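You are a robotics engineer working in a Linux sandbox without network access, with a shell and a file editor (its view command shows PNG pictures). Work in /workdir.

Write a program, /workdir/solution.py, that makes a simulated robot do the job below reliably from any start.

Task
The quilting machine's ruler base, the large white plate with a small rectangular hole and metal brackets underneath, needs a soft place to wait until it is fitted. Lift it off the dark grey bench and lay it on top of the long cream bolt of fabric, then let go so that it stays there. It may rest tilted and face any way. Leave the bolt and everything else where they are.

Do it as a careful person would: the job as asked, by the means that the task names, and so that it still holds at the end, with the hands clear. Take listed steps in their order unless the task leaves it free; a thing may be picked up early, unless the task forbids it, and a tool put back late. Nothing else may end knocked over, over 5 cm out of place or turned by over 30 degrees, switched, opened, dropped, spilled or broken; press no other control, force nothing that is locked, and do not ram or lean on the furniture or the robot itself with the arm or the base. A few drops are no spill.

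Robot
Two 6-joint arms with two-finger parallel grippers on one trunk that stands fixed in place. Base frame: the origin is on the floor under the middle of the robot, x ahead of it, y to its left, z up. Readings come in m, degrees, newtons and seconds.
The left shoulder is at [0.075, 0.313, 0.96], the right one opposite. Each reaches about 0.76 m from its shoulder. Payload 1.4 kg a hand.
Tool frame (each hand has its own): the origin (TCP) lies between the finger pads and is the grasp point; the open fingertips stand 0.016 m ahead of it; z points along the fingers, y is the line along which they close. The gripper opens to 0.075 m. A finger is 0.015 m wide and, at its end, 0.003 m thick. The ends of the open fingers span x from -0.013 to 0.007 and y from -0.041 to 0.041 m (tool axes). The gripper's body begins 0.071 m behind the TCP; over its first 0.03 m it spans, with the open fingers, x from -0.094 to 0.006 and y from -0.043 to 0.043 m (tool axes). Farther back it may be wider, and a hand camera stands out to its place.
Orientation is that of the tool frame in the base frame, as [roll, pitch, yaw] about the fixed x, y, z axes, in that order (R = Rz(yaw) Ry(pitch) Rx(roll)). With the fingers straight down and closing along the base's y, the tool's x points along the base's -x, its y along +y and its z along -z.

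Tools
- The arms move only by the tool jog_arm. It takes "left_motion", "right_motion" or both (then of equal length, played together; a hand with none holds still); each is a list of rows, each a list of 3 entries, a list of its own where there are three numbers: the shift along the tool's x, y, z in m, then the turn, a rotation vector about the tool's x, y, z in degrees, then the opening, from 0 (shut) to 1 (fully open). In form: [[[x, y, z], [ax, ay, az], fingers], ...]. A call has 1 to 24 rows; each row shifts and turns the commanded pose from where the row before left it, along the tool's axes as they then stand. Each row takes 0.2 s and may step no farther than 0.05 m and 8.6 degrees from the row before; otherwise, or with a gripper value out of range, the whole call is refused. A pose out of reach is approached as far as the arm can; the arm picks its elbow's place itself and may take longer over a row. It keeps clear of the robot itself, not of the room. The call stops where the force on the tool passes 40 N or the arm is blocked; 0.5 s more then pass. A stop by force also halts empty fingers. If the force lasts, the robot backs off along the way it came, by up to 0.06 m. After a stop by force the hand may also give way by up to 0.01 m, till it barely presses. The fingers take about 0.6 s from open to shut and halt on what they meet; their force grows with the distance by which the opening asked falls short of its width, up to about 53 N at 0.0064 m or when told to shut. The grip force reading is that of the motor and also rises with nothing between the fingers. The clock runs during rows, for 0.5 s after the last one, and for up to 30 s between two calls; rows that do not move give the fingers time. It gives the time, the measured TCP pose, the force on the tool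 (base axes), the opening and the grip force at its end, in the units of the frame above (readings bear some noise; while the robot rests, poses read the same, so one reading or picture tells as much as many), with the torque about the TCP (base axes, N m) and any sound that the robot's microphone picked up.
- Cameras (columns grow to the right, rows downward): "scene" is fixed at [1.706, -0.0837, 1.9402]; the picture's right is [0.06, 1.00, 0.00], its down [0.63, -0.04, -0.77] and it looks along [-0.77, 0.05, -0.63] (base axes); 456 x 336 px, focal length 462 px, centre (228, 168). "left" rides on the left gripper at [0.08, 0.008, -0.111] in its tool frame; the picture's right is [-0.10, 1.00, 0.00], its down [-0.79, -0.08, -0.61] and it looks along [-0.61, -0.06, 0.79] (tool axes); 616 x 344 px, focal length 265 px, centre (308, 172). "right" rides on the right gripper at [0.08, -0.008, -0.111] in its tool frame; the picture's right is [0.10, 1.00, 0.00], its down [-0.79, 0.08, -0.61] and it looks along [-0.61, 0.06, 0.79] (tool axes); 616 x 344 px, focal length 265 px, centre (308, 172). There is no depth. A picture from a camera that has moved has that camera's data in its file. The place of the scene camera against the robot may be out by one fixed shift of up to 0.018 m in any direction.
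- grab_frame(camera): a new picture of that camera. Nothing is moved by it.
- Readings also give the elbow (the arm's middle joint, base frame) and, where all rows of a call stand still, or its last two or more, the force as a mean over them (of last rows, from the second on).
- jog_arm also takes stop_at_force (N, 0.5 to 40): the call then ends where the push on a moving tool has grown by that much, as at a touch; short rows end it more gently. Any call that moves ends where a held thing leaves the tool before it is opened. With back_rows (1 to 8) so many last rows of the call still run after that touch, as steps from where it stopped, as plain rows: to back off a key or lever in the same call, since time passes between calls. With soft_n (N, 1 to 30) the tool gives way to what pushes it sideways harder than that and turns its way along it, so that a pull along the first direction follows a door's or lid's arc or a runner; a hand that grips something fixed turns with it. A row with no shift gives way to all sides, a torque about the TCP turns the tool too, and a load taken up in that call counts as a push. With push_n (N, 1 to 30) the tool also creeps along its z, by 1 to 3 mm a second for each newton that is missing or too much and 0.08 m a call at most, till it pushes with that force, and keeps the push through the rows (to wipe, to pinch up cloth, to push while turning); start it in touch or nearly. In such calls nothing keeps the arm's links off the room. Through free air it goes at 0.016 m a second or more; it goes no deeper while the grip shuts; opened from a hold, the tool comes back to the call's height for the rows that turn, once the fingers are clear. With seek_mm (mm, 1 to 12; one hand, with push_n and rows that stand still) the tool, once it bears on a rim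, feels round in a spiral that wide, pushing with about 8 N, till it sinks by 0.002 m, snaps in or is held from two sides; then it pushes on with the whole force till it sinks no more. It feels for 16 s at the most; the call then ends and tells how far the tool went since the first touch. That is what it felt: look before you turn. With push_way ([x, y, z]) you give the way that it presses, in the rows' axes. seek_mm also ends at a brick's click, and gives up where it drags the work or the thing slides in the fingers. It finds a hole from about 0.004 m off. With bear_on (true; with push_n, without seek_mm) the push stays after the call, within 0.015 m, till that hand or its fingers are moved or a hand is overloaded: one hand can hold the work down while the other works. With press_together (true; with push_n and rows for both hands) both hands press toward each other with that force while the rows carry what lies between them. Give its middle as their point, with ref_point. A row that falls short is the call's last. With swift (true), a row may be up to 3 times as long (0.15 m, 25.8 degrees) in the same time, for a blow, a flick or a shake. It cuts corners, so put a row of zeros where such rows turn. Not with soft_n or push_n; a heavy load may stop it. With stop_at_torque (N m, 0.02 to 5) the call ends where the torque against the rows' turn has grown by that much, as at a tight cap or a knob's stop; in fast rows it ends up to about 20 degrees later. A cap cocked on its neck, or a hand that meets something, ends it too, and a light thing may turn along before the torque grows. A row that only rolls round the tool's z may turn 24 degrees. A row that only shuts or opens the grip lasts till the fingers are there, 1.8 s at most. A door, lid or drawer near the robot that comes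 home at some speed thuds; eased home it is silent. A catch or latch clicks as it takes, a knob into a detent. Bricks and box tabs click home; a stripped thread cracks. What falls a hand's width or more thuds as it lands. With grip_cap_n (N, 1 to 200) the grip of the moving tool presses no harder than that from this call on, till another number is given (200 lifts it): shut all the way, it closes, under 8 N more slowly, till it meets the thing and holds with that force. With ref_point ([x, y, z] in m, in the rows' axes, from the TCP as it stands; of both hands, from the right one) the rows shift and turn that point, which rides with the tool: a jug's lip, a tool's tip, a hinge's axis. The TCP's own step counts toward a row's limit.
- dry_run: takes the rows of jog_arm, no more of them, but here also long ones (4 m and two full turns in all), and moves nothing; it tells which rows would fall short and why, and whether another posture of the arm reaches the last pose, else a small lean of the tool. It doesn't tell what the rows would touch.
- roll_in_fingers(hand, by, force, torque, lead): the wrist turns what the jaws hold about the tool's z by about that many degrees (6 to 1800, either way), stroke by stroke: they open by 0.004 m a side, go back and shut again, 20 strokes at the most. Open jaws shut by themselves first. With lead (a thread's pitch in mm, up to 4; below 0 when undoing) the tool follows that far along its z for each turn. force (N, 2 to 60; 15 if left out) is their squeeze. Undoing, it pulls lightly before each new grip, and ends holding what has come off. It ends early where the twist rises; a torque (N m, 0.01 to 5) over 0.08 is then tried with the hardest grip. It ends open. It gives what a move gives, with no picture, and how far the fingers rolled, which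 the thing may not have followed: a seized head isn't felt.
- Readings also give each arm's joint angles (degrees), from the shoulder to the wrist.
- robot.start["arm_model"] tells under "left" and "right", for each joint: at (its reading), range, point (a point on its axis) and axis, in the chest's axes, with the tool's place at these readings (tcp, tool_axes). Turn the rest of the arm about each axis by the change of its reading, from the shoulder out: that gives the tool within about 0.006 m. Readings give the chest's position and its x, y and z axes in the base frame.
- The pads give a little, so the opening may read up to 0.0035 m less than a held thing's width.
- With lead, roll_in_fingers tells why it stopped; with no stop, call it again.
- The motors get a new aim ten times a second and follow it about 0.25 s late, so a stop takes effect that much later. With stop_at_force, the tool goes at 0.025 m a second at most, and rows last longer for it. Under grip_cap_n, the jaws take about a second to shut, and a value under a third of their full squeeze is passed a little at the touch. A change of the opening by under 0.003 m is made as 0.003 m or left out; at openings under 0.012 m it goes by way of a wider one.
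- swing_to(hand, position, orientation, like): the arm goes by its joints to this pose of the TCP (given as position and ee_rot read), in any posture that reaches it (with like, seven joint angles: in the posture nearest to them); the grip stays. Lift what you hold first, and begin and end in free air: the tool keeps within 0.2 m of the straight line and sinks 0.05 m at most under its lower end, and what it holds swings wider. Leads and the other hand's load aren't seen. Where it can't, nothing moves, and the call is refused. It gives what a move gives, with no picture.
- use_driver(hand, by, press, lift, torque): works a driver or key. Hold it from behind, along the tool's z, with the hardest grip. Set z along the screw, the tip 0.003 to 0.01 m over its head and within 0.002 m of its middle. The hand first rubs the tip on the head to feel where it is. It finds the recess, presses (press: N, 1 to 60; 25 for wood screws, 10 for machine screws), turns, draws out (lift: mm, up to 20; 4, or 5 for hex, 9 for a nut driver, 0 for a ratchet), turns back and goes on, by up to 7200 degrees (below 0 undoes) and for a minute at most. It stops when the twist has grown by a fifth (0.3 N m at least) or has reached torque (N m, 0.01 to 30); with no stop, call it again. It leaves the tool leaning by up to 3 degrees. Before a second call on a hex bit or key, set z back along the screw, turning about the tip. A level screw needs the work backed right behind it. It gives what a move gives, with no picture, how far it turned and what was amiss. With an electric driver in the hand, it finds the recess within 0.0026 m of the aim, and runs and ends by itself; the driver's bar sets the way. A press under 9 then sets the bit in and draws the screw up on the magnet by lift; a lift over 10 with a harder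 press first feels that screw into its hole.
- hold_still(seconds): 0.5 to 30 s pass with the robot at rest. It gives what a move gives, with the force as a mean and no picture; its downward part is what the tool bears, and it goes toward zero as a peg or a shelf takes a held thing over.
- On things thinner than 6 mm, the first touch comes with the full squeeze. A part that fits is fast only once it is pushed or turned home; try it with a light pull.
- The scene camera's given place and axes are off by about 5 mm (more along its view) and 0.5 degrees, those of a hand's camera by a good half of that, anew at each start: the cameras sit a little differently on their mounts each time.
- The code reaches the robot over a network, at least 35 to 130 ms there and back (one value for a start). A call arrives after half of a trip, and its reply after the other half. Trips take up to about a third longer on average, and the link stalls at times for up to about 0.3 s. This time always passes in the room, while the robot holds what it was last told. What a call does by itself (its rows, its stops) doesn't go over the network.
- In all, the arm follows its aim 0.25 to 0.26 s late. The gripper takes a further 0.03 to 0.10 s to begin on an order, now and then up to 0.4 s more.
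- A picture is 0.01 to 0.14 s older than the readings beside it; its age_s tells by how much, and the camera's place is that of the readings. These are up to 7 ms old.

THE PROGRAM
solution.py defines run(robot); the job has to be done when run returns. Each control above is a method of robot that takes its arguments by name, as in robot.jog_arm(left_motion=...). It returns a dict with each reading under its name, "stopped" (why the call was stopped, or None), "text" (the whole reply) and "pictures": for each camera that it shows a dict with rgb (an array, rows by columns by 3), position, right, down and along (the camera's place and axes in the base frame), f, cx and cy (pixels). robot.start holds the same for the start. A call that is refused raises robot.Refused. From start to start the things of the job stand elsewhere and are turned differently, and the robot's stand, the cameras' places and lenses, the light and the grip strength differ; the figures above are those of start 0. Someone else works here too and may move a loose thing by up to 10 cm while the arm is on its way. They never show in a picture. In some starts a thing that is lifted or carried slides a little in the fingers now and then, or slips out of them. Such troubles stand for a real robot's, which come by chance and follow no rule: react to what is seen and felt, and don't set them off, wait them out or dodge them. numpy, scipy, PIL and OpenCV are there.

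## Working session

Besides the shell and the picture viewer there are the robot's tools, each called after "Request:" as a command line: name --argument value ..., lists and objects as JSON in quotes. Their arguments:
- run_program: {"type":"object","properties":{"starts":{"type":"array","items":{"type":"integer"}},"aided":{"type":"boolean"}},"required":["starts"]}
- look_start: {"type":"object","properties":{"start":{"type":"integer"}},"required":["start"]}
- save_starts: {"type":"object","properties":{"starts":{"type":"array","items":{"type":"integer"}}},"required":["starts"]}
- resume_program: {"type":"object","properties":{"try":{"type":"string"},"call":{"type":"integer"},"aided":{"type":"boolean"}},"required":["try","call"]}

Start 0 reads:
time_s: 0.0
left_position: [0.2392, 0.4912, 1.0363]
left_ee_rot: [179.4, 1.1, -179.8]
left_wrist_force: [0.0, -0.3, -0.1]
left_wrist_torque: [0.05, -0.01, -0.02]
left_width: 0.0749
left_finger_force: 0.0
left_joint angles: [-40.7, 4.9, 0.0, 86.4, 87.4, 89.8, -40.6]
left_elbow: [0.0921, 0.3279, 1.2228]
right_position: [0.2363, -0.4632, 1.0348]
right_ee_rot: [-179.4, -0.1, 179.6]
right_wrist_force: [0.4, 0.3, -0.1]
right_wrist_torque: [0.02, -0.01, -0.04]
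right_width: 0.0749
right_finger_force: 0.0
right_joint angles: [-36.2, 1.4, 0.0, 90.8, 87.6, 90.6, -35.9]
right_elbow: [0.081, -0.316, 1.224]
chest position: [0.0001, -0.0, 0.9599]
chest axes: [[1.0, 0.0, 0.0], [0.0, 1.0, 0.0], [0.0, 0.0, 1.0]]
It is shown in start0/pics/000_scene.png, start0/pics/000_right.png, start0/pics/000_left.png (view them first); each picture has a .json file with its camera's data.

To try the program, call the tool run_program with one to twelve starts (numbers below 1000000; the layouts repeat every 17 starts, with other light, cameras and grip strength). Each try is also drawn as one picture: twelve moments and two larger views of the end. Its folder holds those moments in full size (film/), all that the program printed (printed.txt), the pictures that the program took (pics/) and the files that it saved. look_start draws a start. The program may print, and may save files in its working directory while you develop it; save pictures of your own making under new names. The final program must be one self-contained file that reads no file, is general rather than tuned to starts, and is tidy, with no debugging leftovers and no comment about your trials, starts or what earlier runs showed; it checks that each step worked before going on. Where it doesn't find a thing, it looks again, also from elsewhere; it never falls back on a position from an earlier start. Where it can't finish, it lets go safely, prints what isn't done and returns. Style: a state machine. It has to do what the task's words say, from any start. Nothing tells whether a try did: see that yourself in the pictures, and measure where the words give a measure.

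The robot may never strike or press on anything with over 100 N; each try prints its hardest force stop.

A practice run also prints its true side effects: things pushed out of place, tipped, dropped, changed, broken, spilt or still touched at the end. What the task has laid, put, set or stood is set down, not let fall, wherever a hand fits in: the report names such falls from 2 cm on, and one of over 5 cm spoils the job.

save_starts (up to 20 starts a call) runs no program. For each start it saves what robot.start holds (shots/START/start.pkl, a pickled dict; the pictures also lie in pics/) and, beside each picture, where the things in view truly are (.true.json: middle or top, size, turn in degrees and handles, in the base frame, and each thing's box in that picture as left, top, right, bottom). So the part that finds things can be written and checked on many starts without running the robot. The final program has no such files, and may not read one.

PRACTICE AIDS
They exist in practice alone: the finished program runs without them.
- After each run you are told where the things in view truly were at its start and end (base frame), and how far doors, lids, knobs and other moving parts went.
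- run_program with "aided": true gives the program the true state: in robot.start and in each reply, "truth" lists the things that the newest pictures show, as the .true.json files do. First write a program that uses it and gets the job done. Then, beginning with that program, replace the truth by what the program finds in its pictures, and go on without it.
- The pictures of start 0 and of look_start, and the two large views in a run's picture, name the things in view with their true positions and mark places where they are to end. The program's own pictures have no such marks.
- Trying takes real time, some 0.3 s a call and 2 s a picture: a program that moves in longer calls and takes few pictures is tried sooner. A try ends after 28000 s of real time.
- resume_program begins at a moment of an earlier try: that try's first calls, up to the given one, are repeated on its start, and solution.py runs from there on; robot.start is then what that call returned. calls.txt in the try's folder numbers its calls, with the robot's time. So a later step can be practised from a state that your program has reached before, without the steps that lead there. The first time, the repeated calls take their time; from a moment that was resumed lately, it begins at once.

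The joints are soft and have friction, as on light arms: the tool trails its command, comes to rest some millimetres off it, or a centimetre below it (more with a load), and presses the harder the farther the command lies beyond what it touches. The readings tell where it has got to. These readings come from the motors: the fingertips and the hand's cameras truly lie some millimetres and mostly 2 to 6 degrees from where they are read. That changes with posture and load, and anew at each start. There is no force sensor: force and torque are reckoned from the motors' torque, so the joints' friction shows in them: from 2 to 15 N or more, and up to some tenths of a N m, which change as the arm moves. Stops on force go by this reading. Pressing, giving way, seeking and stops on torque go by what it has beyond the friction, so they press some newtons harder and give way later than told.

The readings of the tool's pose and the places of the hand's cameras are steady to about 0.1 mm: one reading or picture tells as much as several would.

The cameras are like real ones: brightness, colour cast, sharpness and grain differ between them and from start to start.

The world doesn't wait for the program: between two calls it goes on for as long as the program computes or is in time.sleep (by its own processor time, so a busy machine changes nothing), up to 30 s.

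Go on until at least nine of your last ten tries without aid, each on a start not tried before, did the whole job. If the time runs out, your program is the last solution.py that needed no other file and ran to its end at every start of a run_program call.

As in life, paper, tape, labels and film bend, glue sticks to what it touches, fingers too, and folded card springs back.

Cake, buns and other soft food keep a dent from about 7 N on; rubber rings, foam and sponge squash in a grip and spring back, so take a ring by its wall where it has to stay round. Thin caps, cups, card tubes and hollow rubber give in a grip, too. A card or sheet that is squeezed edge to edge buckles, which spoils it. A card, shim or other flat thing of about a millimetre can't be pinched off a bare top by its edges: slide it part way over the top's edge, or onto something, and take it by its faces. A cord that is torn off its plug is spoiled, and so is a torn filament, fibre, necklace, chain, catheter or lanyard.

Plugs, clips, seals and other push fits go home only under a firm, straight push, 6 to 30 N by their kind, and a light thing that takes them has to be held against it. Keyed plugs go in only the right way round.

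```bash
cd /workdir; ls -laR . | head -50; for f in start0/pics/*.json; do echo $f; cat $f; echo; done; nproc; python3 -V
```

```text
.:
total 16
drwxr-xr-x  4 agent agent 4096 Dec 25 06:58 .
drwxr-xr-x 22 root  root  4096 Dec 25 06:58 ..
drwxr-xr-x  2 agent agent 4096 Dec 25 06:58 pics
drwxr-xr-x  3 agent agent 4096 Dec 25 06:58 start0

./pics:
total 8
drwxr-xr-x 2 agent agent 4096 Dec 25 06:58 .
drwxr-xr-x 4 agent agent 4096 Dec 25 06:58 ..

./start0:
total 12
drwxr-xr-x 3 agent agent 4096 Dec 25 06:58 .
drwxr-xr-x 4 agent agent 4096 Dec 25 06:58 ..
drwxr-xr-x 2 agent agent 4096 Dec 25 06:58 pics

./start0/pics:
total 812
drwxr-xr-x 2 agent agent   4096 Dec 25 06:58 .
drwxr-xr-x 3 agent agent   4096 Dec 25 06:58 ..
-rw-r--r-- 1 agent agent    199 Jan  1  1970 000_left.json
-rw-r--r-- 1 agent agent 289140 Jan  1  1970 000_left.png
-rw-r--r-- 1 agent agent    199 Jan  1  1970 000_right.json
-rw-r--r-- 1 agent agent 279973 Jan  1  1970 000_right.png
-rw-r--r-- 1 agent agent    196 Jan  1  1970 000_scene.json
-rw-r--r-- 1 agent agent 237098 Jan  1  1970 000_scene.png
start0/pics/000_left.json
{"position": [0.1579, 0.4972, 1.1462], "right": [0.0922, 0.9957, 0.0123], "down": [0.7748, -0.0795, 0.6272], "along": [0.6254, -0.0483, -0.7788], "f": 265.0, "cx": 308.0, "cy": 172.0, "age_s": 0.118}
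start0/pics/000_right.json
{"position": [0.1567, -0.4701, 1.146], "right": [-0.0935, 0.9956, -0.0117], "down": [0.7882, 0.0812, 0.6101], "along": [0.6084, 0.0477, -0.7923], "f": 265.0, "cx": 308.0, "cy": 172.0, "age_s": 0.117}
start0/pics/000_scene.json
{"position": [1.706, -0.0837, 1.9402], "right": [0.0635, 0.998, 0.0], "down": [0.6323, -0.0402, -0.7737], "along": [-0.7721, 0.0491, -0.6336], "f": 461.6, "cx": 228.0, "cy": 168.0, "age_s": 0.113}
2
Python 3.13.15
```

View /workdir/start0/pics/000_scene.png

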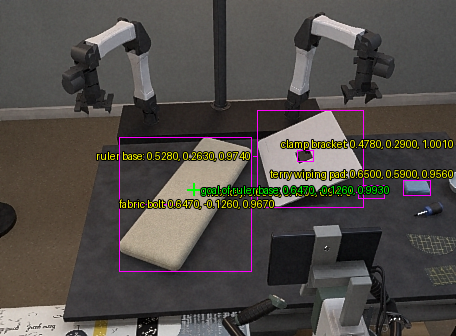

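View /workdir/start0/pics/000_right.png

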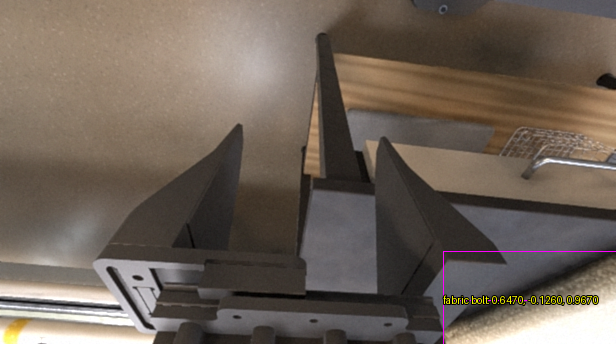

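View /workdir/start0/pics/000_left.png

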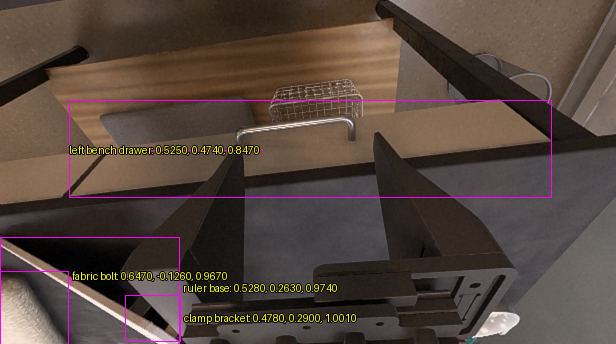

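Request:
save_starts --starts '[0,1,2,3,4,5,6,7,8,9,10,11,12,13,14,15,16]'

```text
shots/0: start.pkl, pics/000_scene.true.json, pics/000_right.true.json, pics/000_left.true.json
shots/1: start.pkl, pics/000_scene.true.json, pics/000_right.true.json, pics/000_left.true.json
shots/2: start.pkl, pics/000_scene.true.json, pics/000_right.true.json, pics/000_left.true.json
shots/3: start.pkl, pics/000_scene.true.json, pics/000_right.true.json, pics/000_left.true.json
shots/4: start.pkl, pics/000_scene.true.json, pics/000_right.true.json, pics/000_left.true.json
shots/5: start.pkl, pics/000_scene.true.json, pics/000_right.true.json, pics/000_left.true.json
shots/6: start.pkl, pics/000_scene.true.json, pics/000_right.true.json, pics/000_left.true.json
shots/7: start.pkl, pics/000_scene.true.json, pics/000_right.true.json, pics/000_left.true.json
shots/8: start.pkl, pics/000_scene.true.json, pics/000_right.true.json, pics/000_left.true.json
shots/9: start.pkl, pics/000_scene.true.json, pics/000_right.true.json, pics/000_left.true.json
shots/10: start.pkl, pics/000_scene.true.json, pics/000_right.true.json, pics/000_left.true.json
shots/11: start.pkl, pics/000_scene.true.json, pics/000_right.true.json, pics/000_left.true.json
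shots/12: start.pkl, pics/000_scene.true.json, pics/000_right.true.json, pics/000_left.true.json
shots/13: start.pkl, pics/000_scene.true.json, pics/000_right.true.json, pics/000_left.true.json
shots/14: start.pkl, pics/000_scene.true.json, pics/000_right.true.json, pics/000_left.true.json
shots/15: start.pkl, pics/000_scene.true.json, pics/000_right.true.json, pics/000_left.true.json
shots/16: start.pkl, pics/000_scene.true.json, pics/000_right.true.json, pics/000_left.true.json
```

```bash
cd /workdir; ls shots/0 shots/0/pics; cat shots/0/pics/000_scene.true.json; echo; cat shots/0/pics/000_left.true.json; echo; python3 -c "
import pickle, pprint
d=pickle.load(open('shots/0/start.pkl','rb'))
for k,v in d.items():
    if k=='pictures':
        for c,p in v.items(): print(c,{a:(b if a!='rgb' else b.shape) for a,b in p.items()})
    else: print(k, v)
"
```

```text
shots/0:
pics
start.pkl

shots/0/pics:
000_left.json
000_left.png
000_left.true.json
000_right.json
000_right.png
000_right.true.json
000_scene.json
000_scene.png
000_scene.true.json
{"time_s": 0.0, "things": [{"name": "ruler base", "centre": [0.528, 0.263, 0.974], "size": [0.35, 0.285, 0.085], "yaw": 3.0, "tilt": 25, "foot_top_z": [0.873, 1.076], "box": [257, 110, 363, 207]}, {"name": "fabric bolt", "centre": [0.647, -0.126, 0.967], "size": [0.56, 0.19, 0.045], "yaw": 153.0, "tilt": 0, "foot_top_z": [0.945, 0.99], "box": [119, 137, 251, 271]}, {"name": "clamp bracket", "centre": [0.478, 0.29, 1.001], "moves": "slides", "axis": [1.0, 0.04, 0.01], "now": 0.0, "shut_open": [-0.002, 0.0], "box": [297, 150, 313, 161]}, {"name": "left bench drawer", "centre": [0.525, 0.474, 0.847], "handles": [[0.313, 0.474, 0.865]], "moves": "slides", "axis": [-1.0, 0.0, 0.0], "now": 0.0, "shut_open": [0.0, 0.34]}, {"name": "hex key",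 "centre": [0.65, 0.45, 0.947], "size": [0.095, 0.036, 0.004], "yaw": -80.0, "tilt": 0, "foot_top_z": [0.945, 0.949], "handles": [[0.633, 0.457, 0.947]], "box": [358, 185, 384, 198]}, {"name": "terry wiping pad", "centre": [0.65, 0.59, 0.956], "corners": [[0.679, 0.62, 0.963], [0.631, 0.627, 0.963], [0.621, 0.56, 0.963], [0.669, 0.553, 0.963]], "top_z": 0.967, "box": [403, 180, 430, 195]}]}
{"time_s": 0.0, "things": [{"name": "ruler base", "centre": [0.528, 0.263, 0.974], "size": [0.35, 0.285, 0.085], "yaw": 3.0, "tilt": 25, "foot_top_z": [0.873, 1.076], "box": [0, 237, 179, 344]}, {"name": "fabric bolt", "centre": [0.647, -0.126, 0.967], "size": [0.56, 0.19, 0.045], "yaw": 153.0, "tilt": 0, "foot_top_z": [0.945, 0.99], "box": [0, 271, 68, 344]}, {"name": "clamp bracket", "centre": [0.478, 0.29, 1.001], "moves": "slides", "axis": [1.0, 0.04, 0.01], "now": 0.0, "shut_open": [-0.002, 0.0], "box": [125, 295, 180, 341]}, {"name": "left bench drawer", "centre": [0.525, 0.474, 0.847], "handles": [[0.313, 0.474, 0.865]], "moves": "slides", "axis": [-1.0, 0.0, 0.0], "now": 0.0, "shut_open": [0.0, 0.34], "box": [69, 100, 551, 197]}, {"name": "hex key", "centre": [0.65, 0.45, 0.947], "size": [0.095, 0.036, 0.004], "yaw": -80.0, "tilt": 0, "foot_top_z": [0.945, 0.949], "handles": [[0.633, 0.457, 0.947]]}, {"name": "terry wiping pad", "centre": [0.65, 0.59, 0.956], "corners": [[0.679, 0.62, 0.963], [0.631, 0.627, 0.963], [0.621, 0.56, 0.963], [0.669, 0.553, 0.963]], "top_z": 0.967}]}
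stopped None
text time_s: 0.0
left_position: [0.2392, 0.4912, 1.0363]
left_ee_rot: [179.4, 1.1, -179.8]
left_wrist_force: [0.0, -0.3, -0.1]
left_wrist_torque: [0.05, -0.01, -0.02]
left_width: 0.0749
left_finger_force: 0.0
left_joint angles: [-40.7, 4.9, 0.0, 86.4, 87.4, 89.8, -40.6]
left_elbow: [0.0921, 0.3279, 1.2228]
right_position: [0.2363, -0.4632, 1.0348]
right_ee_rot: [-179.4, -0.1, 179.6]
right_wrist_force: [0.4, 0.3, -0.1]
right_wrist_torque: [0.02, -0.01, -0.04]
right_width: 0.0749
right_finger_force: 0.0
right_joint angles: [-36.2, 1.4, 0.0, 90.8, 87.6, 90.6, -35.9]
right_elbow: [0.081, -0.316, 1.224]
chest position: [0.0001, -0.0, 0.9599]
chest axes: [[1.0, 0.0, 0.0], [0.0, 1.0, 0.0], [0.0, 0.0, 1.0]]
time_s 0.0
left_position [0.2392, 0.4912, 1.0363]
left_ee_rot [179.4, 1.1, -179.8]
left_wrist_force [0.0, -0.3, -0.1]
left_wrist_torque [0.05, -0.01, -0.02]
left_width 0.0749
left_finger_force 0.0
left_joint angles [-40.7, 4.9, 0.0, 86.4, 87.4, 89.8, -40.6]
left_elbow [0.0921, 0.3279, 1.2228]
right_position [0.2363, -0.4632, 1.0348]
right_ee_rot [-179.4, -0.1, 179.6]
right_wrist_force [0.4, 0.3, -0.1]
right_wrist_torque [0.02, -0.01, -0.04]
right_width 0.0749
right_finger_force 0.0
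right_joint angles [-36.2, 1.4, 0.0, 90.8, 87.6, 90.6, -35.9]
right_elbow [0.081, -0.316, 1.224]
chest position [0.0001, -0.0, 0.9599]
chest axes [[1.0, 0.0, 0.0], [0.0, 1.0, 0.0], [0.0, 0.0, 1.0]]
scene {'position': array([ 1.706 , -0.0837,  1.9402]), 'right': array([0.0635, 0.998 , 0.    ]), 'down': array([ 0.6323, -0.0402, -0.7737]), 'along': array([-0.7721,  0.0491, -0.6336]), 'f': 461.6, 'cx': 228.0, 'cy': 168.0, 'age_s': 0.113, 'rgb': (336, 456, 3)}
right {'position': array([ 0.1567, -0.4701,  1.146 ]), 'right': array([-0.0935,  0.9956, -0.0117]), 'down': array([0.7882, 0.0812, 0.6101]), 'along': array([ 0.6084,  0.0477, -0.7923]), 'f': 265.0, 'cx': 308.0, 'cy': 172.0, 'age_s': 0.117, 'rgb': (344, 616, 3)}
left {'position': array([0.1579, 0.4972, 1.1462]), 'right': array([0.0922, 0.9957, 0.0123]), 'down': array([ 0.7748, -0.0795,  0.6272]), 'along': array([ 0.6254, -0.0483, -0.7788]), 'f': 265.0, 'cx': 308.0, 'cy': 172.0, 'age_s': 0.118, 'rgb': (344, 616, 3)}
arm_model {'left': {'at': [-40.75, 4.88, 0.0, 86.42, 87.44, 89.77, -40.56], 'range': [[-148.0, 173.0], [-88.0, 118.0], [0.0, 0.0], [2.0, 175.0], [-88.0, 88.0], [2.0, 178.0], [-118.0, 118.0]], 'point': [[0.06, 0.3, -0.0409], [0.0752, 0.313, 0.0], [0.0752, 0.313, 0.0], [0.0922, 0.3277, 0.263], [0.2788, 0.4885, 0.3175], [0.3099, 0.5153, 0.2444], [0.2807, 0.4899, 0.2082]], 'axis': [[0.0, 0.0, -1.0], [-0.6527, 0.7576, 0.0], [0.0, 0.0, 0.0], [-0.6527, 0.7576, 0.0], [-0.6527, 0.7576, 0.0], [0.7574, 0.6526, 0.022], [-0.0193, -0.0113, 0.9998]], 'slides': [False, False, False, False, False, False, False], 'tcp': [0.2392, 0.4913, 0.0764], 'tool_axes': [[-0.9998, -0.0032, -0.0193], [-0.0034, 0.9999, 0.0112], [0.0193, 0.0113, -0.9998]]}, 'right': {'at': [-36.21, 1.36, 0.0, 90.75, 87.62, 90.6, -35.86], 'range': [[-148.0, 173.0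], [-88.0, 118.0], [0.0, 0.0], [2.0, 175.0], [-88.0, 88.0], [2.0, 178.0], [-118.0, 118.0]], 'point': [[0.06, -0.3, -0.0409], [0.0762, -0.3118, 0.0], [0.0762, -0.3118, 0.0], [0.0812, -0.3155, 0.2639], [0.2806, -0.4614, 0.3148], [0.3127, -0.485, 0.241], [0.2807, -0.4621, 0.2055]], 'axis': [[0.0, 0.0, 1.0], [0.5907, 0.8069, 0.0], [0.0, 0.0, 0.0], [0.5907, 0.8069, 0.0], [0.5907, 0.8069, 0.0], [-0.8069, 0.5907, -0.0046], [-0.0025, -0.0111, -0.9999]], 'slides': [False, False, False, False, False, False, False], 'tcp': [0.2364, -0.4632, 0.0747], 'tool_axes': [[-1.0, 0.0062, 0.0024], [0.0061, 0.9999, -0.0111], [-0.0025, -0.0111, -0.9999]]}}
```

```bash
cd /workdir; mkdir -p dev; cat > dev/mont.py <<'E'
import pickle,sys,numpy as np,cv2
from PIL import Image
def mont(ss,name,cols=3,sc=1.4):
    ims=[]
    for s in ss:
        d=pickle.load(open(f'shots/{s}/start.pkl','rb'))
        im=np.ascontiguousarray(d['pictures']['scene']['rgb']).astype(np.uint8)
        im=cv2.resize(im,None,fx=sc,fy=sc,interpolation=cv2.INTER_CUBIC)
        cv2.putText(im,str(s),(5,25),0,0.9,(255,255,0),2)
        ims.append(im)
    while len(ims)%cols: ims.append(np.zeros_like(ims[0]))
    Image.fromarray(np.vstack([np.hstack(ims[i:i+cols]) for i in range(0,len(ims),cols)])).save(name)
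if __name__=='__main__':
    mont(range(9),'dev/m0.png'); mont(range(9,17),'dev/m1.png')
E
python3 dev/mont.py
```

```text
(no output)
```

View /workdir/dev/m0.png

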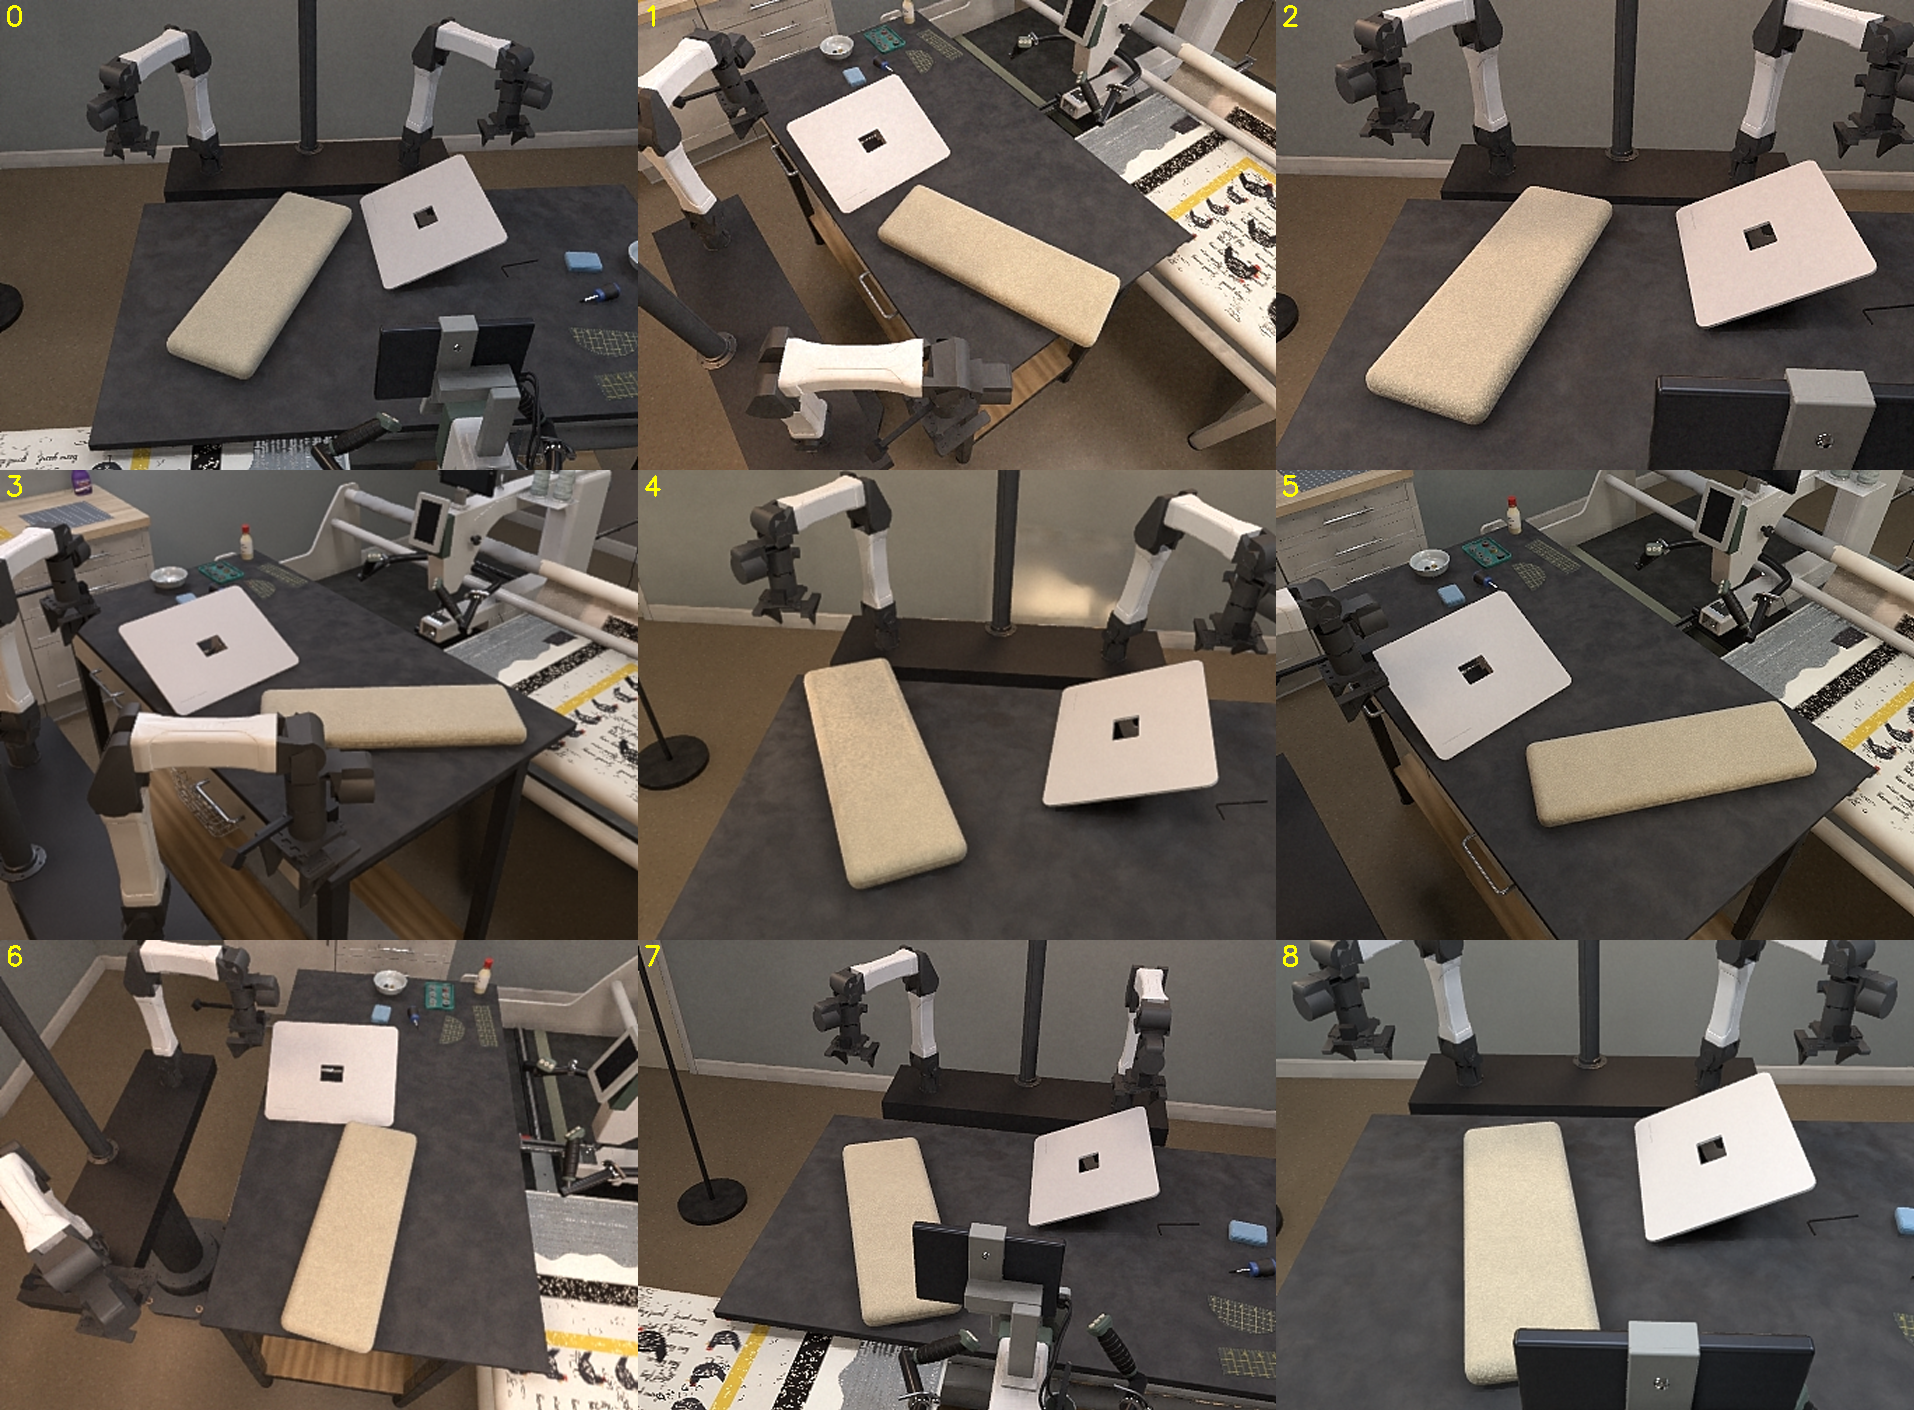

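View /workdir/dev/m1.png

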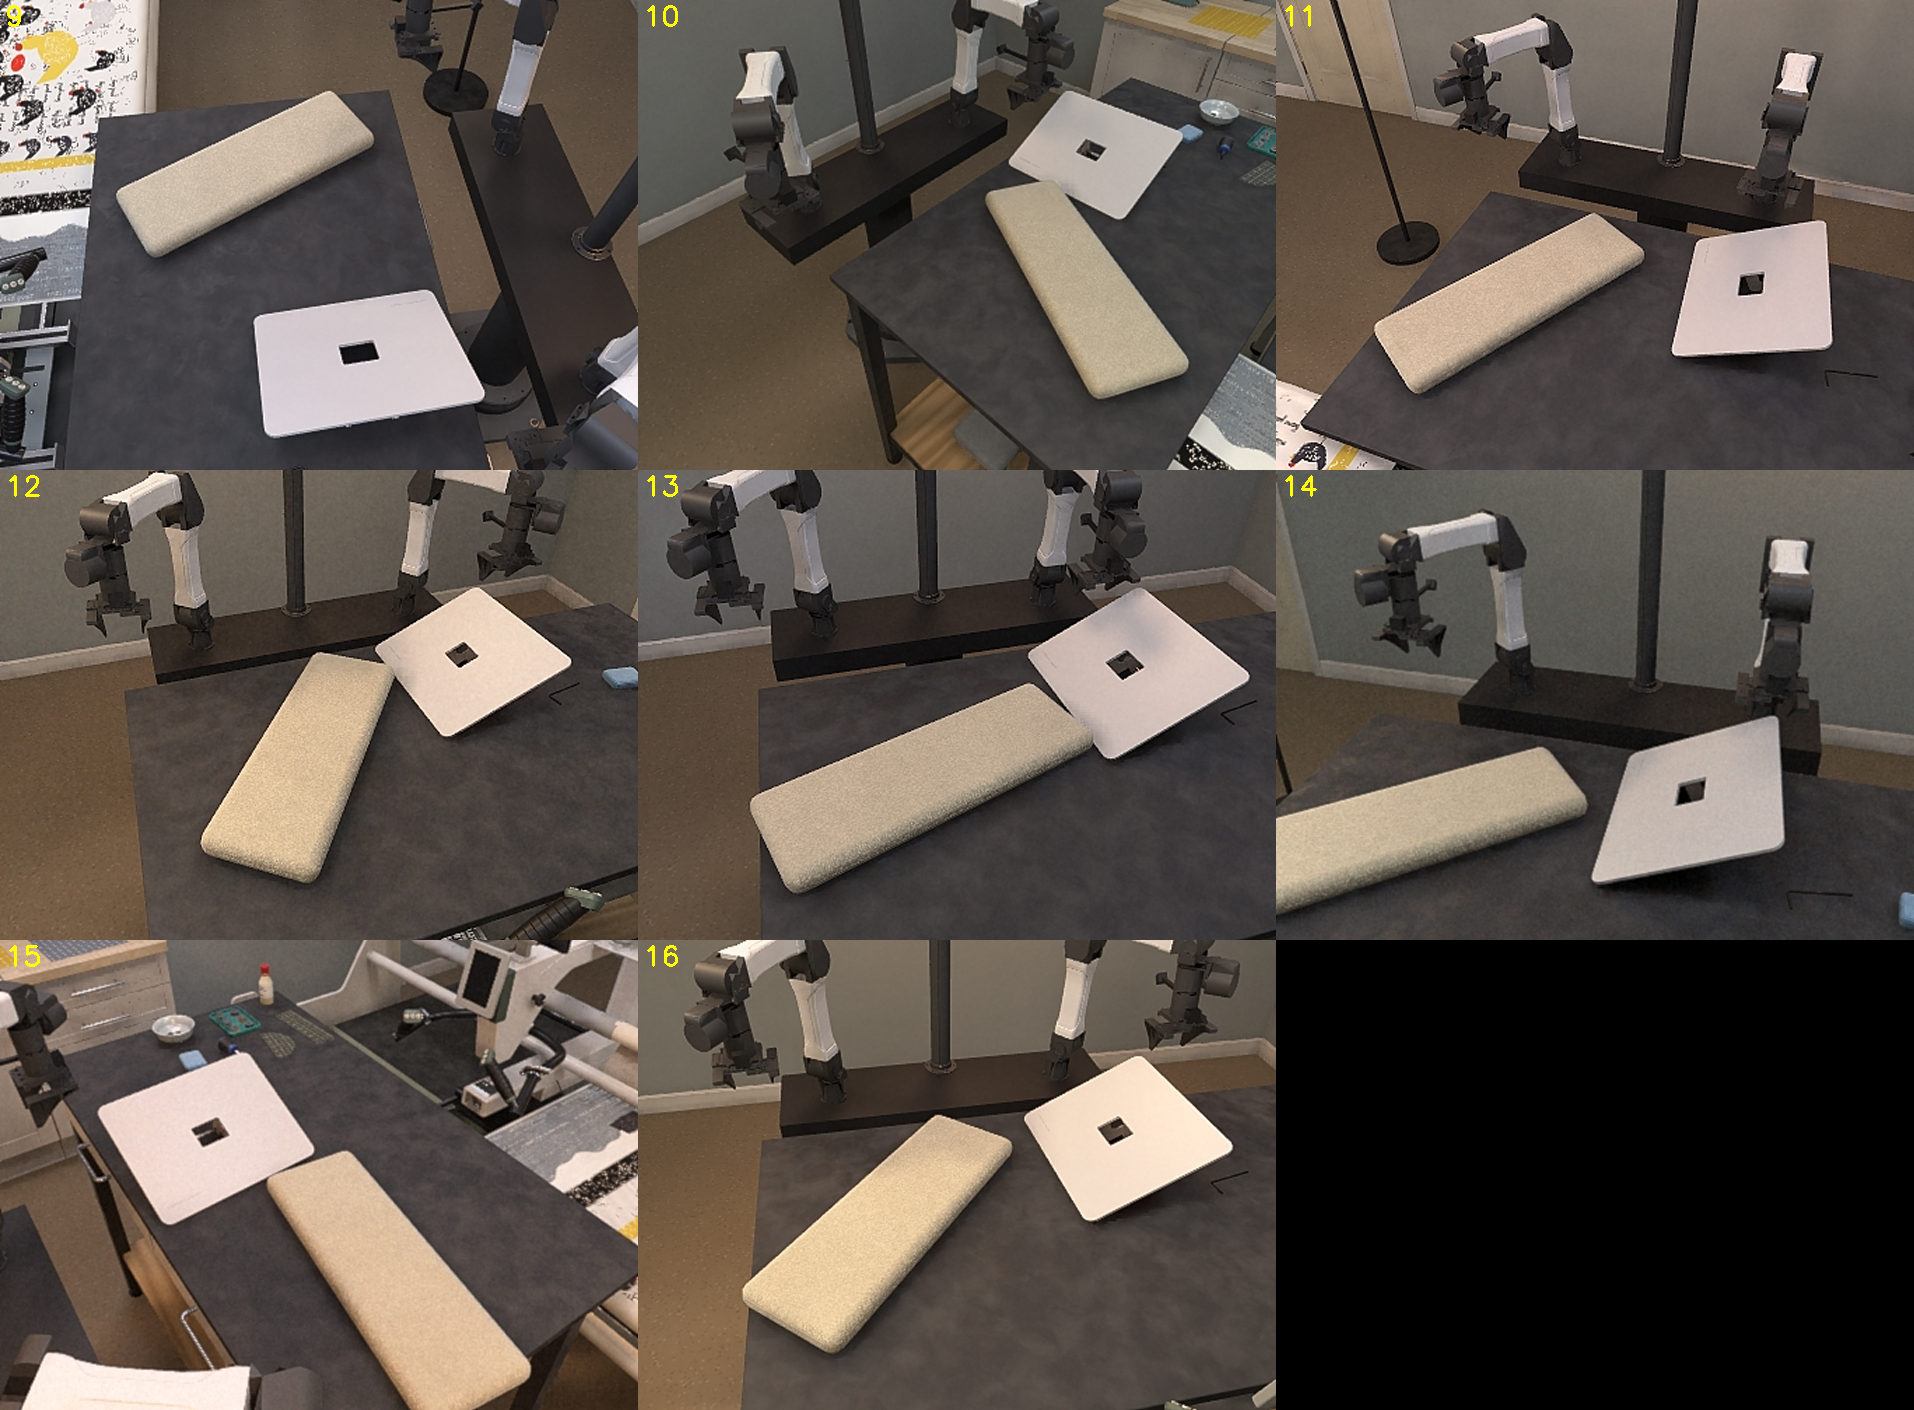

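```bash
cd /workdir; python3 - <<'E'
import json,pickle
for s in range(17):
    t=json.load(open(f'shots/{s}/pics/000_scene.true.json'))
    d=pickle.load(open(f'shots/{s}/start.pkl','rb'))
    print(s,d['chest position'],d['pictures']['scene']['position'],d['pictures']['scene']['f'],d['left_position'],d['right_position'])
    for th in t['things']:
        if th['name'] in('ruler base','fabric bolt'): print('    ',th['name'],th['centre'],th['size'],th['yaw'],th['tilt'],th['foot_top_z'])
    print('    ',[(th['name'],th['centre']) for th in t['things'] if th['name'] not in('ruler base','fabric bolt')])
E
```

```text
0 [0.0001, -0.0, 0.9599] [ 1.706  -0.0837  1.9402] 461.6 [0.2392, 0.4912, 1.0363] [0.2363, -0.4632, 1.0348]
     ruler base [0.528, 0.263, 0.974] [0.35, 0.285, 0.085] 3.0 25 [0.873, 1.076]
     fabric bolt [0.647, -0.126, 0.967] [0.56, 0.19, 0.045] 153.0 0 [0.945, 0.99]
     [('clamp bracket', [0.478, 0.29, 1.001]), ('left bench drawer', [0.525, 0.474, 0.847]), ('hex key', [0.65, 0.45, 0.947]), ('terry wiping pad', [0.65, 0.59, 0.956])]
1 [-0.0, 0.0001, 0.96] [ 0.1771 -0.636   1.8698] 325.1 [0.2518, 0.4768, 1.0326] [0.2367, -0.4632, 1.0348]
     ruler base [0.528, 0.263, 0.974] [0.35, 0.285, 0.085] 3.0 25 [0.873, 1.076]
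     fabric bolt [0.586, -0.223, 0.967] [0.56, 0.19, 0.045] 114.0 0 [0.945, 0.99]
     [('clamp bracket', [0.478, 0.29, 1.001]), ('left bench drawer', [0.525, 0.474, 0.847]), ('terry wiping pad', [0.65, 0.59, 0.956])]
2 [-0.0001, -0.0001, 0.9601] [ 1.4559 -0.0028  1.6552] 456.9 [0.2492, 0.4836, 1.0363] [0.2367, -0.4637, 1.0349]
     ruler base [0.528, 0.263, 0.974] [0.35, 0.285, 0.085] 3.0 25 [0.873, 1.076]
     fabric bolt [0.622, -0.188, 0.967] [0.56, 0.19, 0.045] -18.0 0 [0.945, 0.99]
     [('clamp bracket', [0.478, 0.29, 1.001]), ('left bench drawer', [0.525, 0.474, 0.847]), ('hex key', [0.65, 0.45, 0.947])]
3 [-0.0001, 0.0001, 0.9601] [-0.1206 -0.9795  1.7877] 461.6 [0.2511, 0.48, 1.0366] [0.2369, -0.4628, 1.0344]
     ruler base [0.528, 0.263, 0.974] [0.35, 0.285, 0.085] 3.0 25 [0.873, 1.076]
     fabric bolt [0.709, -0.194, 0.967] [0.56, 0.19, 0.045] 144.0 0 [0.945, 0.99]
     [('clamp bracket', [0.478, 0.29, 1.001]), ('left bench drawer', [0.525, 0.474, 0.847]), ('terry wiping pad', [0.65, 0.59, 0.956])]
4 [-0.0, -0.0001, 0.9602] [1.3748 0.0247 1.7264] 419.2 [0.2545, 0.4818, 1.0313] [0.2379, -0.4614, 1.0337]
     ruler base [0.531, 0.27, 0.974] [0.35, 0.285, 0.085] -8.0 25 [0.873, 1.076]
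     fabric bolt [0.592, -0.216, 0.967] [0.56, 0.19, 0.045] -156.0 0 [0.945, 0.99]
     [('clamp bracket', [0.487, 0.306, 1.001]), ('left bench drawer', [0.525, 0.474, 0.847]), ('hex key', [0.65, 0.45, 0.947])]
5 [0.0, -0.0001, 0.9599] [ 0.2085 -0.6154  1.8578] 400.3 [0.3055, 0.3002, 1.0327] [0.237, -0.4631, 1.0348]
     ruler base [0.578, 0.263, 0.974] [0.35, 0.285, 0.085] 3.0 25 [0.873, 1.076]
     fabric bolt [0.767, -0.182, 0.967] [0.56, 0.19, 0.045] 154.0 0 [0.945, 0.99]
     [('knurled clamp knob', [0.525, 0.305, 0.958]), ('left bench drawer', [0.575, 0.474, 0.847])]
6 [0.0001, -0.0001, 0.9601] [ 0.6692 -0.6522  1.8746] 317.3 [0.3031, 0.2996, 1.0327] [0.237, -0.4627, 1.0347]
     ruler base [0.578, 0.263, 0.974] [0.35, 0.285, 0.085] 3.0 25 [0.873, 1.076]
     fabric bolt [0.688, -0.178, 0.967] [0.56, 0.19, 0.045] -99.0 0 [0.945, 0.99]
     [('knurled clamp knob', [0.525, 0.305, 0.958]), ('left bench drawer', [0.575, 0.474, 0.847])]
7 [0.0001, 0.0002, 0.9602] [1.8002 0.1142 1.9083] 461.6 [0.3054, 0.302, 1.0329] [0.2368, -0.463, 1.0345]
     ruler base [0.578, 0.213, 0.974] [0.35, 0.285, 0.085] 3.0 25 [0.873, 1.076]
     fabric bolt [0.798, -0.216, 0.967] [0.56, 0.19, 0.045] 22.0 0 [0.945, 0.99]
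     [('clamp bracket', [0.528, 0.24, 1.001]), ('knurled clamp knob', [0.525, 0.255, 0.958]), ('left bench drawer', [0.575, 0.424, 0.847]), ('hex key', [0.7, 0.4, 0.947])]
8 [0.0001, -0.0, 0.9598] [1.4707 0.0708 1.7267] 461.6 [0.2325, 0.4981, 1.0363] [0.2368, -0.4625, 1.0345]
     ruler base [0.528, 0.263, 0.974] [0.35, 0.285, 0.085] 3.0 25 [0.873, 1.076]
     fabric bolt [0.694, -0.083, 0.967] [0.56, 0.19, 0.045] 11.0 0 [0.945, 0.99]
     [('clamp bracket', [0.478, 0.29, 1.001]), ('left bench drawer', [0.525, 0.474, 0.847]), ('hex key', [0.65, 0.45, 0.947]), ('terry wiping pad', [0.65, 0.59, 0.956])]
9 [-0.0001, -0.0001, 0.96] [0.6345 0.6182 1.9802] 420.6 [0.2561, 0.479, 1.0318] [0.2384, -0.4615, 1.0346]
     ruler base [0.528, 0.263, 0.974] [0.35, 0.285, 0.085] 3.0 25 [0.873, 1.076]
     fabric bolt [0.693, -0.229, 0.967] [0.56, 0.19, 0.045] 26.0 0 [0.945, 0.99]
     [('clamp bracket', [0.478, 0.29, 1.001]), ('left bench drawer', [0.525, 0.474, 0.847]), ('hex key', [0.65, 0.45, 0.947])]
10 [0.0001, 0.0001, 0.96] [ 1.0712 -0.7613  1.7204] 349.1 [0.3058, 0.3, 1.0333] [0.2376, -0.4612, 1.0343]
     ruler base [0.578, 0.269, 0.974] [0.35, 0.285, 0.085] 0.0 25 [0.873, 1.076]
     fabric bolt [0.757, -0.098, 0.967] [0.56, 0.19, 0.045] -29.0 0 [0.945, 0.99]
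     [('clamp bracket', [0.53, 0.298, 1.001]), ('knurled clamp knob', [0.527, 0.313, 0.958]), ('left bench drawer', [0.575, 0.474, 0.847])]
11 [0.0001, -0.0, 0.96] [1.3871 0.2351 1.7849] 382.5 [0.3057, 0.2981, 1.0334] [0.2406, -0.4634, 1.0346]
     ruler base [0.578, 0.313, 0.974] [0.35, 0.285, 0.085] 3.0 25 [0.873, 1.076]
     fabric bolt [0.708, -0.162, 0.967] [0.56, 0.19, 0.045] 148.0 0 [0.945, 0.99]
     [('clamp bracket', [0.528, 0.34, 1.001]), ('knurled clamp knob', [0.525, 0.355, 0.958]), ('left bench drawer', [0.575, 0.524, 0.847]), ('hex key', [0.7, 0.5, 0.947])]
12 [-0.0002, -0.0, 0.9599] [ 1.367  -0.4166  1.6432] 394.7 [0.2368, 0.4628, 1.0347] [0.236, -0.4596, 1.035]
     ruler base [0.528, 0.218, 0.974] [0.35, 0.285, 0.085] 0.0 25 [0.873, 1.076]
     fabric bolt [0.65, -0.173, 0.967] [0.56, 0.19, 0.045] -37.0 0 [0.945, 0.99]
     [('clamp bracket', [0.48, 0.248, 1.001]), ('left bench drawer', [0.525, 0.424, 0.847]), ('hex key', [0.65, 0.4, 0.947]), ('terry wiping pad', [0.65, 0.54, 0.956])]
13 [0.0001, 0.0001, 0.9598] [ 1.3657 -0.2975  1.6594] 411.7 [0.3067, 0.3009, 1.0317] [0.2367, -0.4609, 1.0337]
     ruler base [0.577, 0.267, 0.974] [0.35, 0.285, 0.085] 3.0 25 [0.873, 1.076]
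     fabric bolt [0.717, -0.168, 0.967] [0.56, 0.19, 0.045] -73.0 0 [0.945, 0.99]
     [('clamp bracket', [0.527, 0.293, 1.001]), ('knurled clamp knob', [0.524, 0.308, 0.958]), ('left bench drawer', [0.575, 0.474, 0.847]), ('hex key', [0.7, 0.45, 0.947])]
14 [0.0, 0.0001, 0.9598] [1.4321 0.2605 1.6388] 461.6 [0.3063, 0.3008, 1.0336] [0.2378, -0.4615, 1.0339]
     ruler base [0.578, 0.213, 0.974] [0.35, 0.285, 0.085] 3.0 25 [0.873, 1.076]
     fabric bolt [0.723, -0.237, 0.967] [0.56, 0.19, 0.045] 132.0 0 [0.945, 0.99]
     [('clamp bracket', [0.528, 0.24, 1.001]), ('knurled clamp knob', [0.525, 0.255, 0.958]), ('left bench drawer', [0.575, 0.424, 0.847]), ('hex key', [0.7, 0.4, 0.947])]
15 [-0.0001, 0.0001, 0.9599] [ 0.1565 -0.6842  1.7738] 437.4 [0.249, 0.4836, 1.0357] [0.237, -0.463, 1.0345]
     ruler base [0.528, 0.263, 0.974] [0.35, 0.285, 0.085] 3.0 25 [0.873, 1.076]
     fabric bolt [0.621, -0.195, 0.967] [0.56, 0.19, 0.045] 82.0 0 [0.945, 0.99]
     [('clamp bracket', [0.478, 0.29, 1.001]), ('left bench drawer', [0.525, 0.474, 0.847]), ('terry wiping pad', [0.65, 0.59, 0.956])]
16 [-0.0001, -0.0002, 0.9601] [ 1.3875 -0.2638  1.6861] 421.7 [0.2509, 0.4811, 1.0363] [0.2371, -0.4638, 1.0349]
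     ruler base [0.528, 0.263, 0.974] [0.35, 0.285, 0.085] 3.0 25 [0.873, 1.076]
     fabric bolt [0.628, -0.203, 0.967] [0.56, 0.19, 0.045] 138.0 0 [0.945, 0.99]
     [('clamp bracket', [0.478, 0.29, 1.001]), ('left bench drawer', [0.525, 0.474, 0.847]), ('hex key', [0.65, 0.45, 0.947])]
```

```bash
cd /workdir; cat > dev/kin0.py <<'E'
import pickle,numpy as np
from scipy.spatial.transform import Rotation as Rot
np.set_printoptions(precision=4,suppress=True)
def fk(m,q):
    R=np.eye(3);t=np.zeros(3);pts=[];axs=[]
    for a0,p,ax,a in zip(m['at'],m['point'],m['axis'],q):
        p=np.array(p);ax=np.array(ax)
        pts.append(R@p+t);axs.append(R@ax)
        if np.linalg.norm(ax)==0: continue
        Q=Rot.from_rotvec(ax/np.linalg.norm(ax)*np.radians(a-a0)).as_matrix()
        t=R@(p-Q@p)+t;R=R@Q
    return R@np.array(m['tcp'])+t, R@np.array(m['tool_axes']).T,np.array(pts),np.array(axs)
for s in (0,5,12):
  d=pickle.load(open(f'shots/{s}/start.pkl','rb'))
  for h in('left','right'):
    m=d['arm_model'][h]
    p,R,pts,axs=fk(m,[0,0,0,90,0,90,0])
    print(s,h,m['at']);print(p);print(R);print(np.hstack([pts,axs]))
E
python3 dev/kin0.py | head -60
```

```text
0 left [-40.75, 4.88, 0.0, 86.42, 87.44, 89.77, -40.56]
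[0.5654 0.3    0.2799]
[[-0.      0.0001  1.0001]
 [-0.0001  1.     -0.0001]
 [-1.     -0.0001  0.    ]]
[[ 0.06    0.3    -0.0409  0.      0.     -1.    ]
 [ 0.08    0.2999  0.      0.0001  1.      0.    ]
 [ 0.08    0.2999  0.      0.      0.      0.    ]
 [ 0.08    0.3     0.264   0.0001  1.     -0.    ]
 [ 0.325   0.3     0.324   0.0001  1.     -0.    ]
 [ 0.399   0.3     0.3635 -0.      0.0001  1.    ]
 [ 0.4344  0.2999  0.324  -1.0001  0.0001 -0.    ]]
0 right [-36.21, 1.36, 0.0, 90.75, 87.62, 90.6, -35.86]
[ 0.5652 -0.2999  0.2799]
[[-0.0001 -0.0001  1.    ]
 [ 0.0001  1.      0.0001]
 [-1.      0.     -0.0002]]
[[ 0.06   -0.3    -0.0409  0.      0.      1.    ]
 [ 0.08   -0.3     0.     -0.0001  1.      0.    ]
 [ 0.08   -0.3     0.      0.      0.      0.    ]
 [ 0.08   -0.3     0.264  -0.0001  1.     -0.    ]
 [ 0.325  -0.2999  0.3239 -0.0001  1.     -0.    ]
 [ 0.399  -0.3     0.3634 -0.0001 -0.     -1.    ]
 [ 0.4343 -0.3     0.3239  1.      0.0001 -0.0002]]
5 left [0.27, 4.84, 0.0, 87.46, 87.68, 90.42, -0.2]
[0.5653 0.3    0.28  ]
[[ 0.0001  0.      1.    ]
 [ 0.0001  1.     -0.    ]
 [-1.      0.0001  0.0001]]
[[ 0.06    0.3    -0.0409  0.      0.     -1.    ]
 [ 0.08    0.3     0.     -0.      1.      0.    ]
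 [ 0.08    0.3     0.      0.      0.      0.    ]
 [ 0.08    0.3     0.264  -0.      1.     -0.    ]
 [ 0.325   0.3     0.324  -0.      1.     -0.    ]
 [ 0.399   0.3     0.3635 -0.0001 -0.      1.    ]
 [ 0.4343  0.3     0.324  -1.      0.     -0.0001]]
5 right [-36.15, 1.32, 0.0, 90.73, 87.54, 90.44, -36.04]
[ 0.5653 -0.2999  0.2799]
[[-0.0001 -0.      1.    ]
 [-0.      1.      0.    ]
 [-1.     -0.     -0.0001]]
[[ 0.06   -0.3    -0.0409  0.      0.      1.    ]
 [ 0.08   -0.3     0.     -0.      1.      0.    ]
 [ 0.08   -0.3     0.      0.      0.      0.    ]
 [ 0.08   -0.3     0.264  -0.      1.      0.    ]
 [ 0.325  -0.3     0.324  -0.      1.     -0.    ]
 [ 0.399  -0.3     0.3634 -0.0001 -0.     -1.    ]
 [ 0.4343 -0.3     0.324   1.      0.     -0.0001]]
12 left [-36.19, 1.34, 0.0, 90.79, 87.56, 90.43, -35.88]
[0.5653 0.3001 0.28  ]
[[-0.      0.      1.    ]
 [ 0.0001  1.     -0.    ]
 [-1.      0.0001  0.    ]]
[[ 0.06    0.3    -0.0409  0.      0.     -1.    ]
 [ 0.08    0.3     0.     -0.0001  1.      0.    ]
 [ 0.08    0.3     0.      0.      0.      0.    ]
 [ 0.0799  0.3     0.264  -0.0001  1.      0.    ]
 [ 0.325   0.3     0.324  -0.0001  1.      0.    ]
 [ 0.399   0.3     0.3635  0.      0.      1.    ]
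 [ 0.4343  0.3     0.324  -1.      0.     -0.    ]]
```

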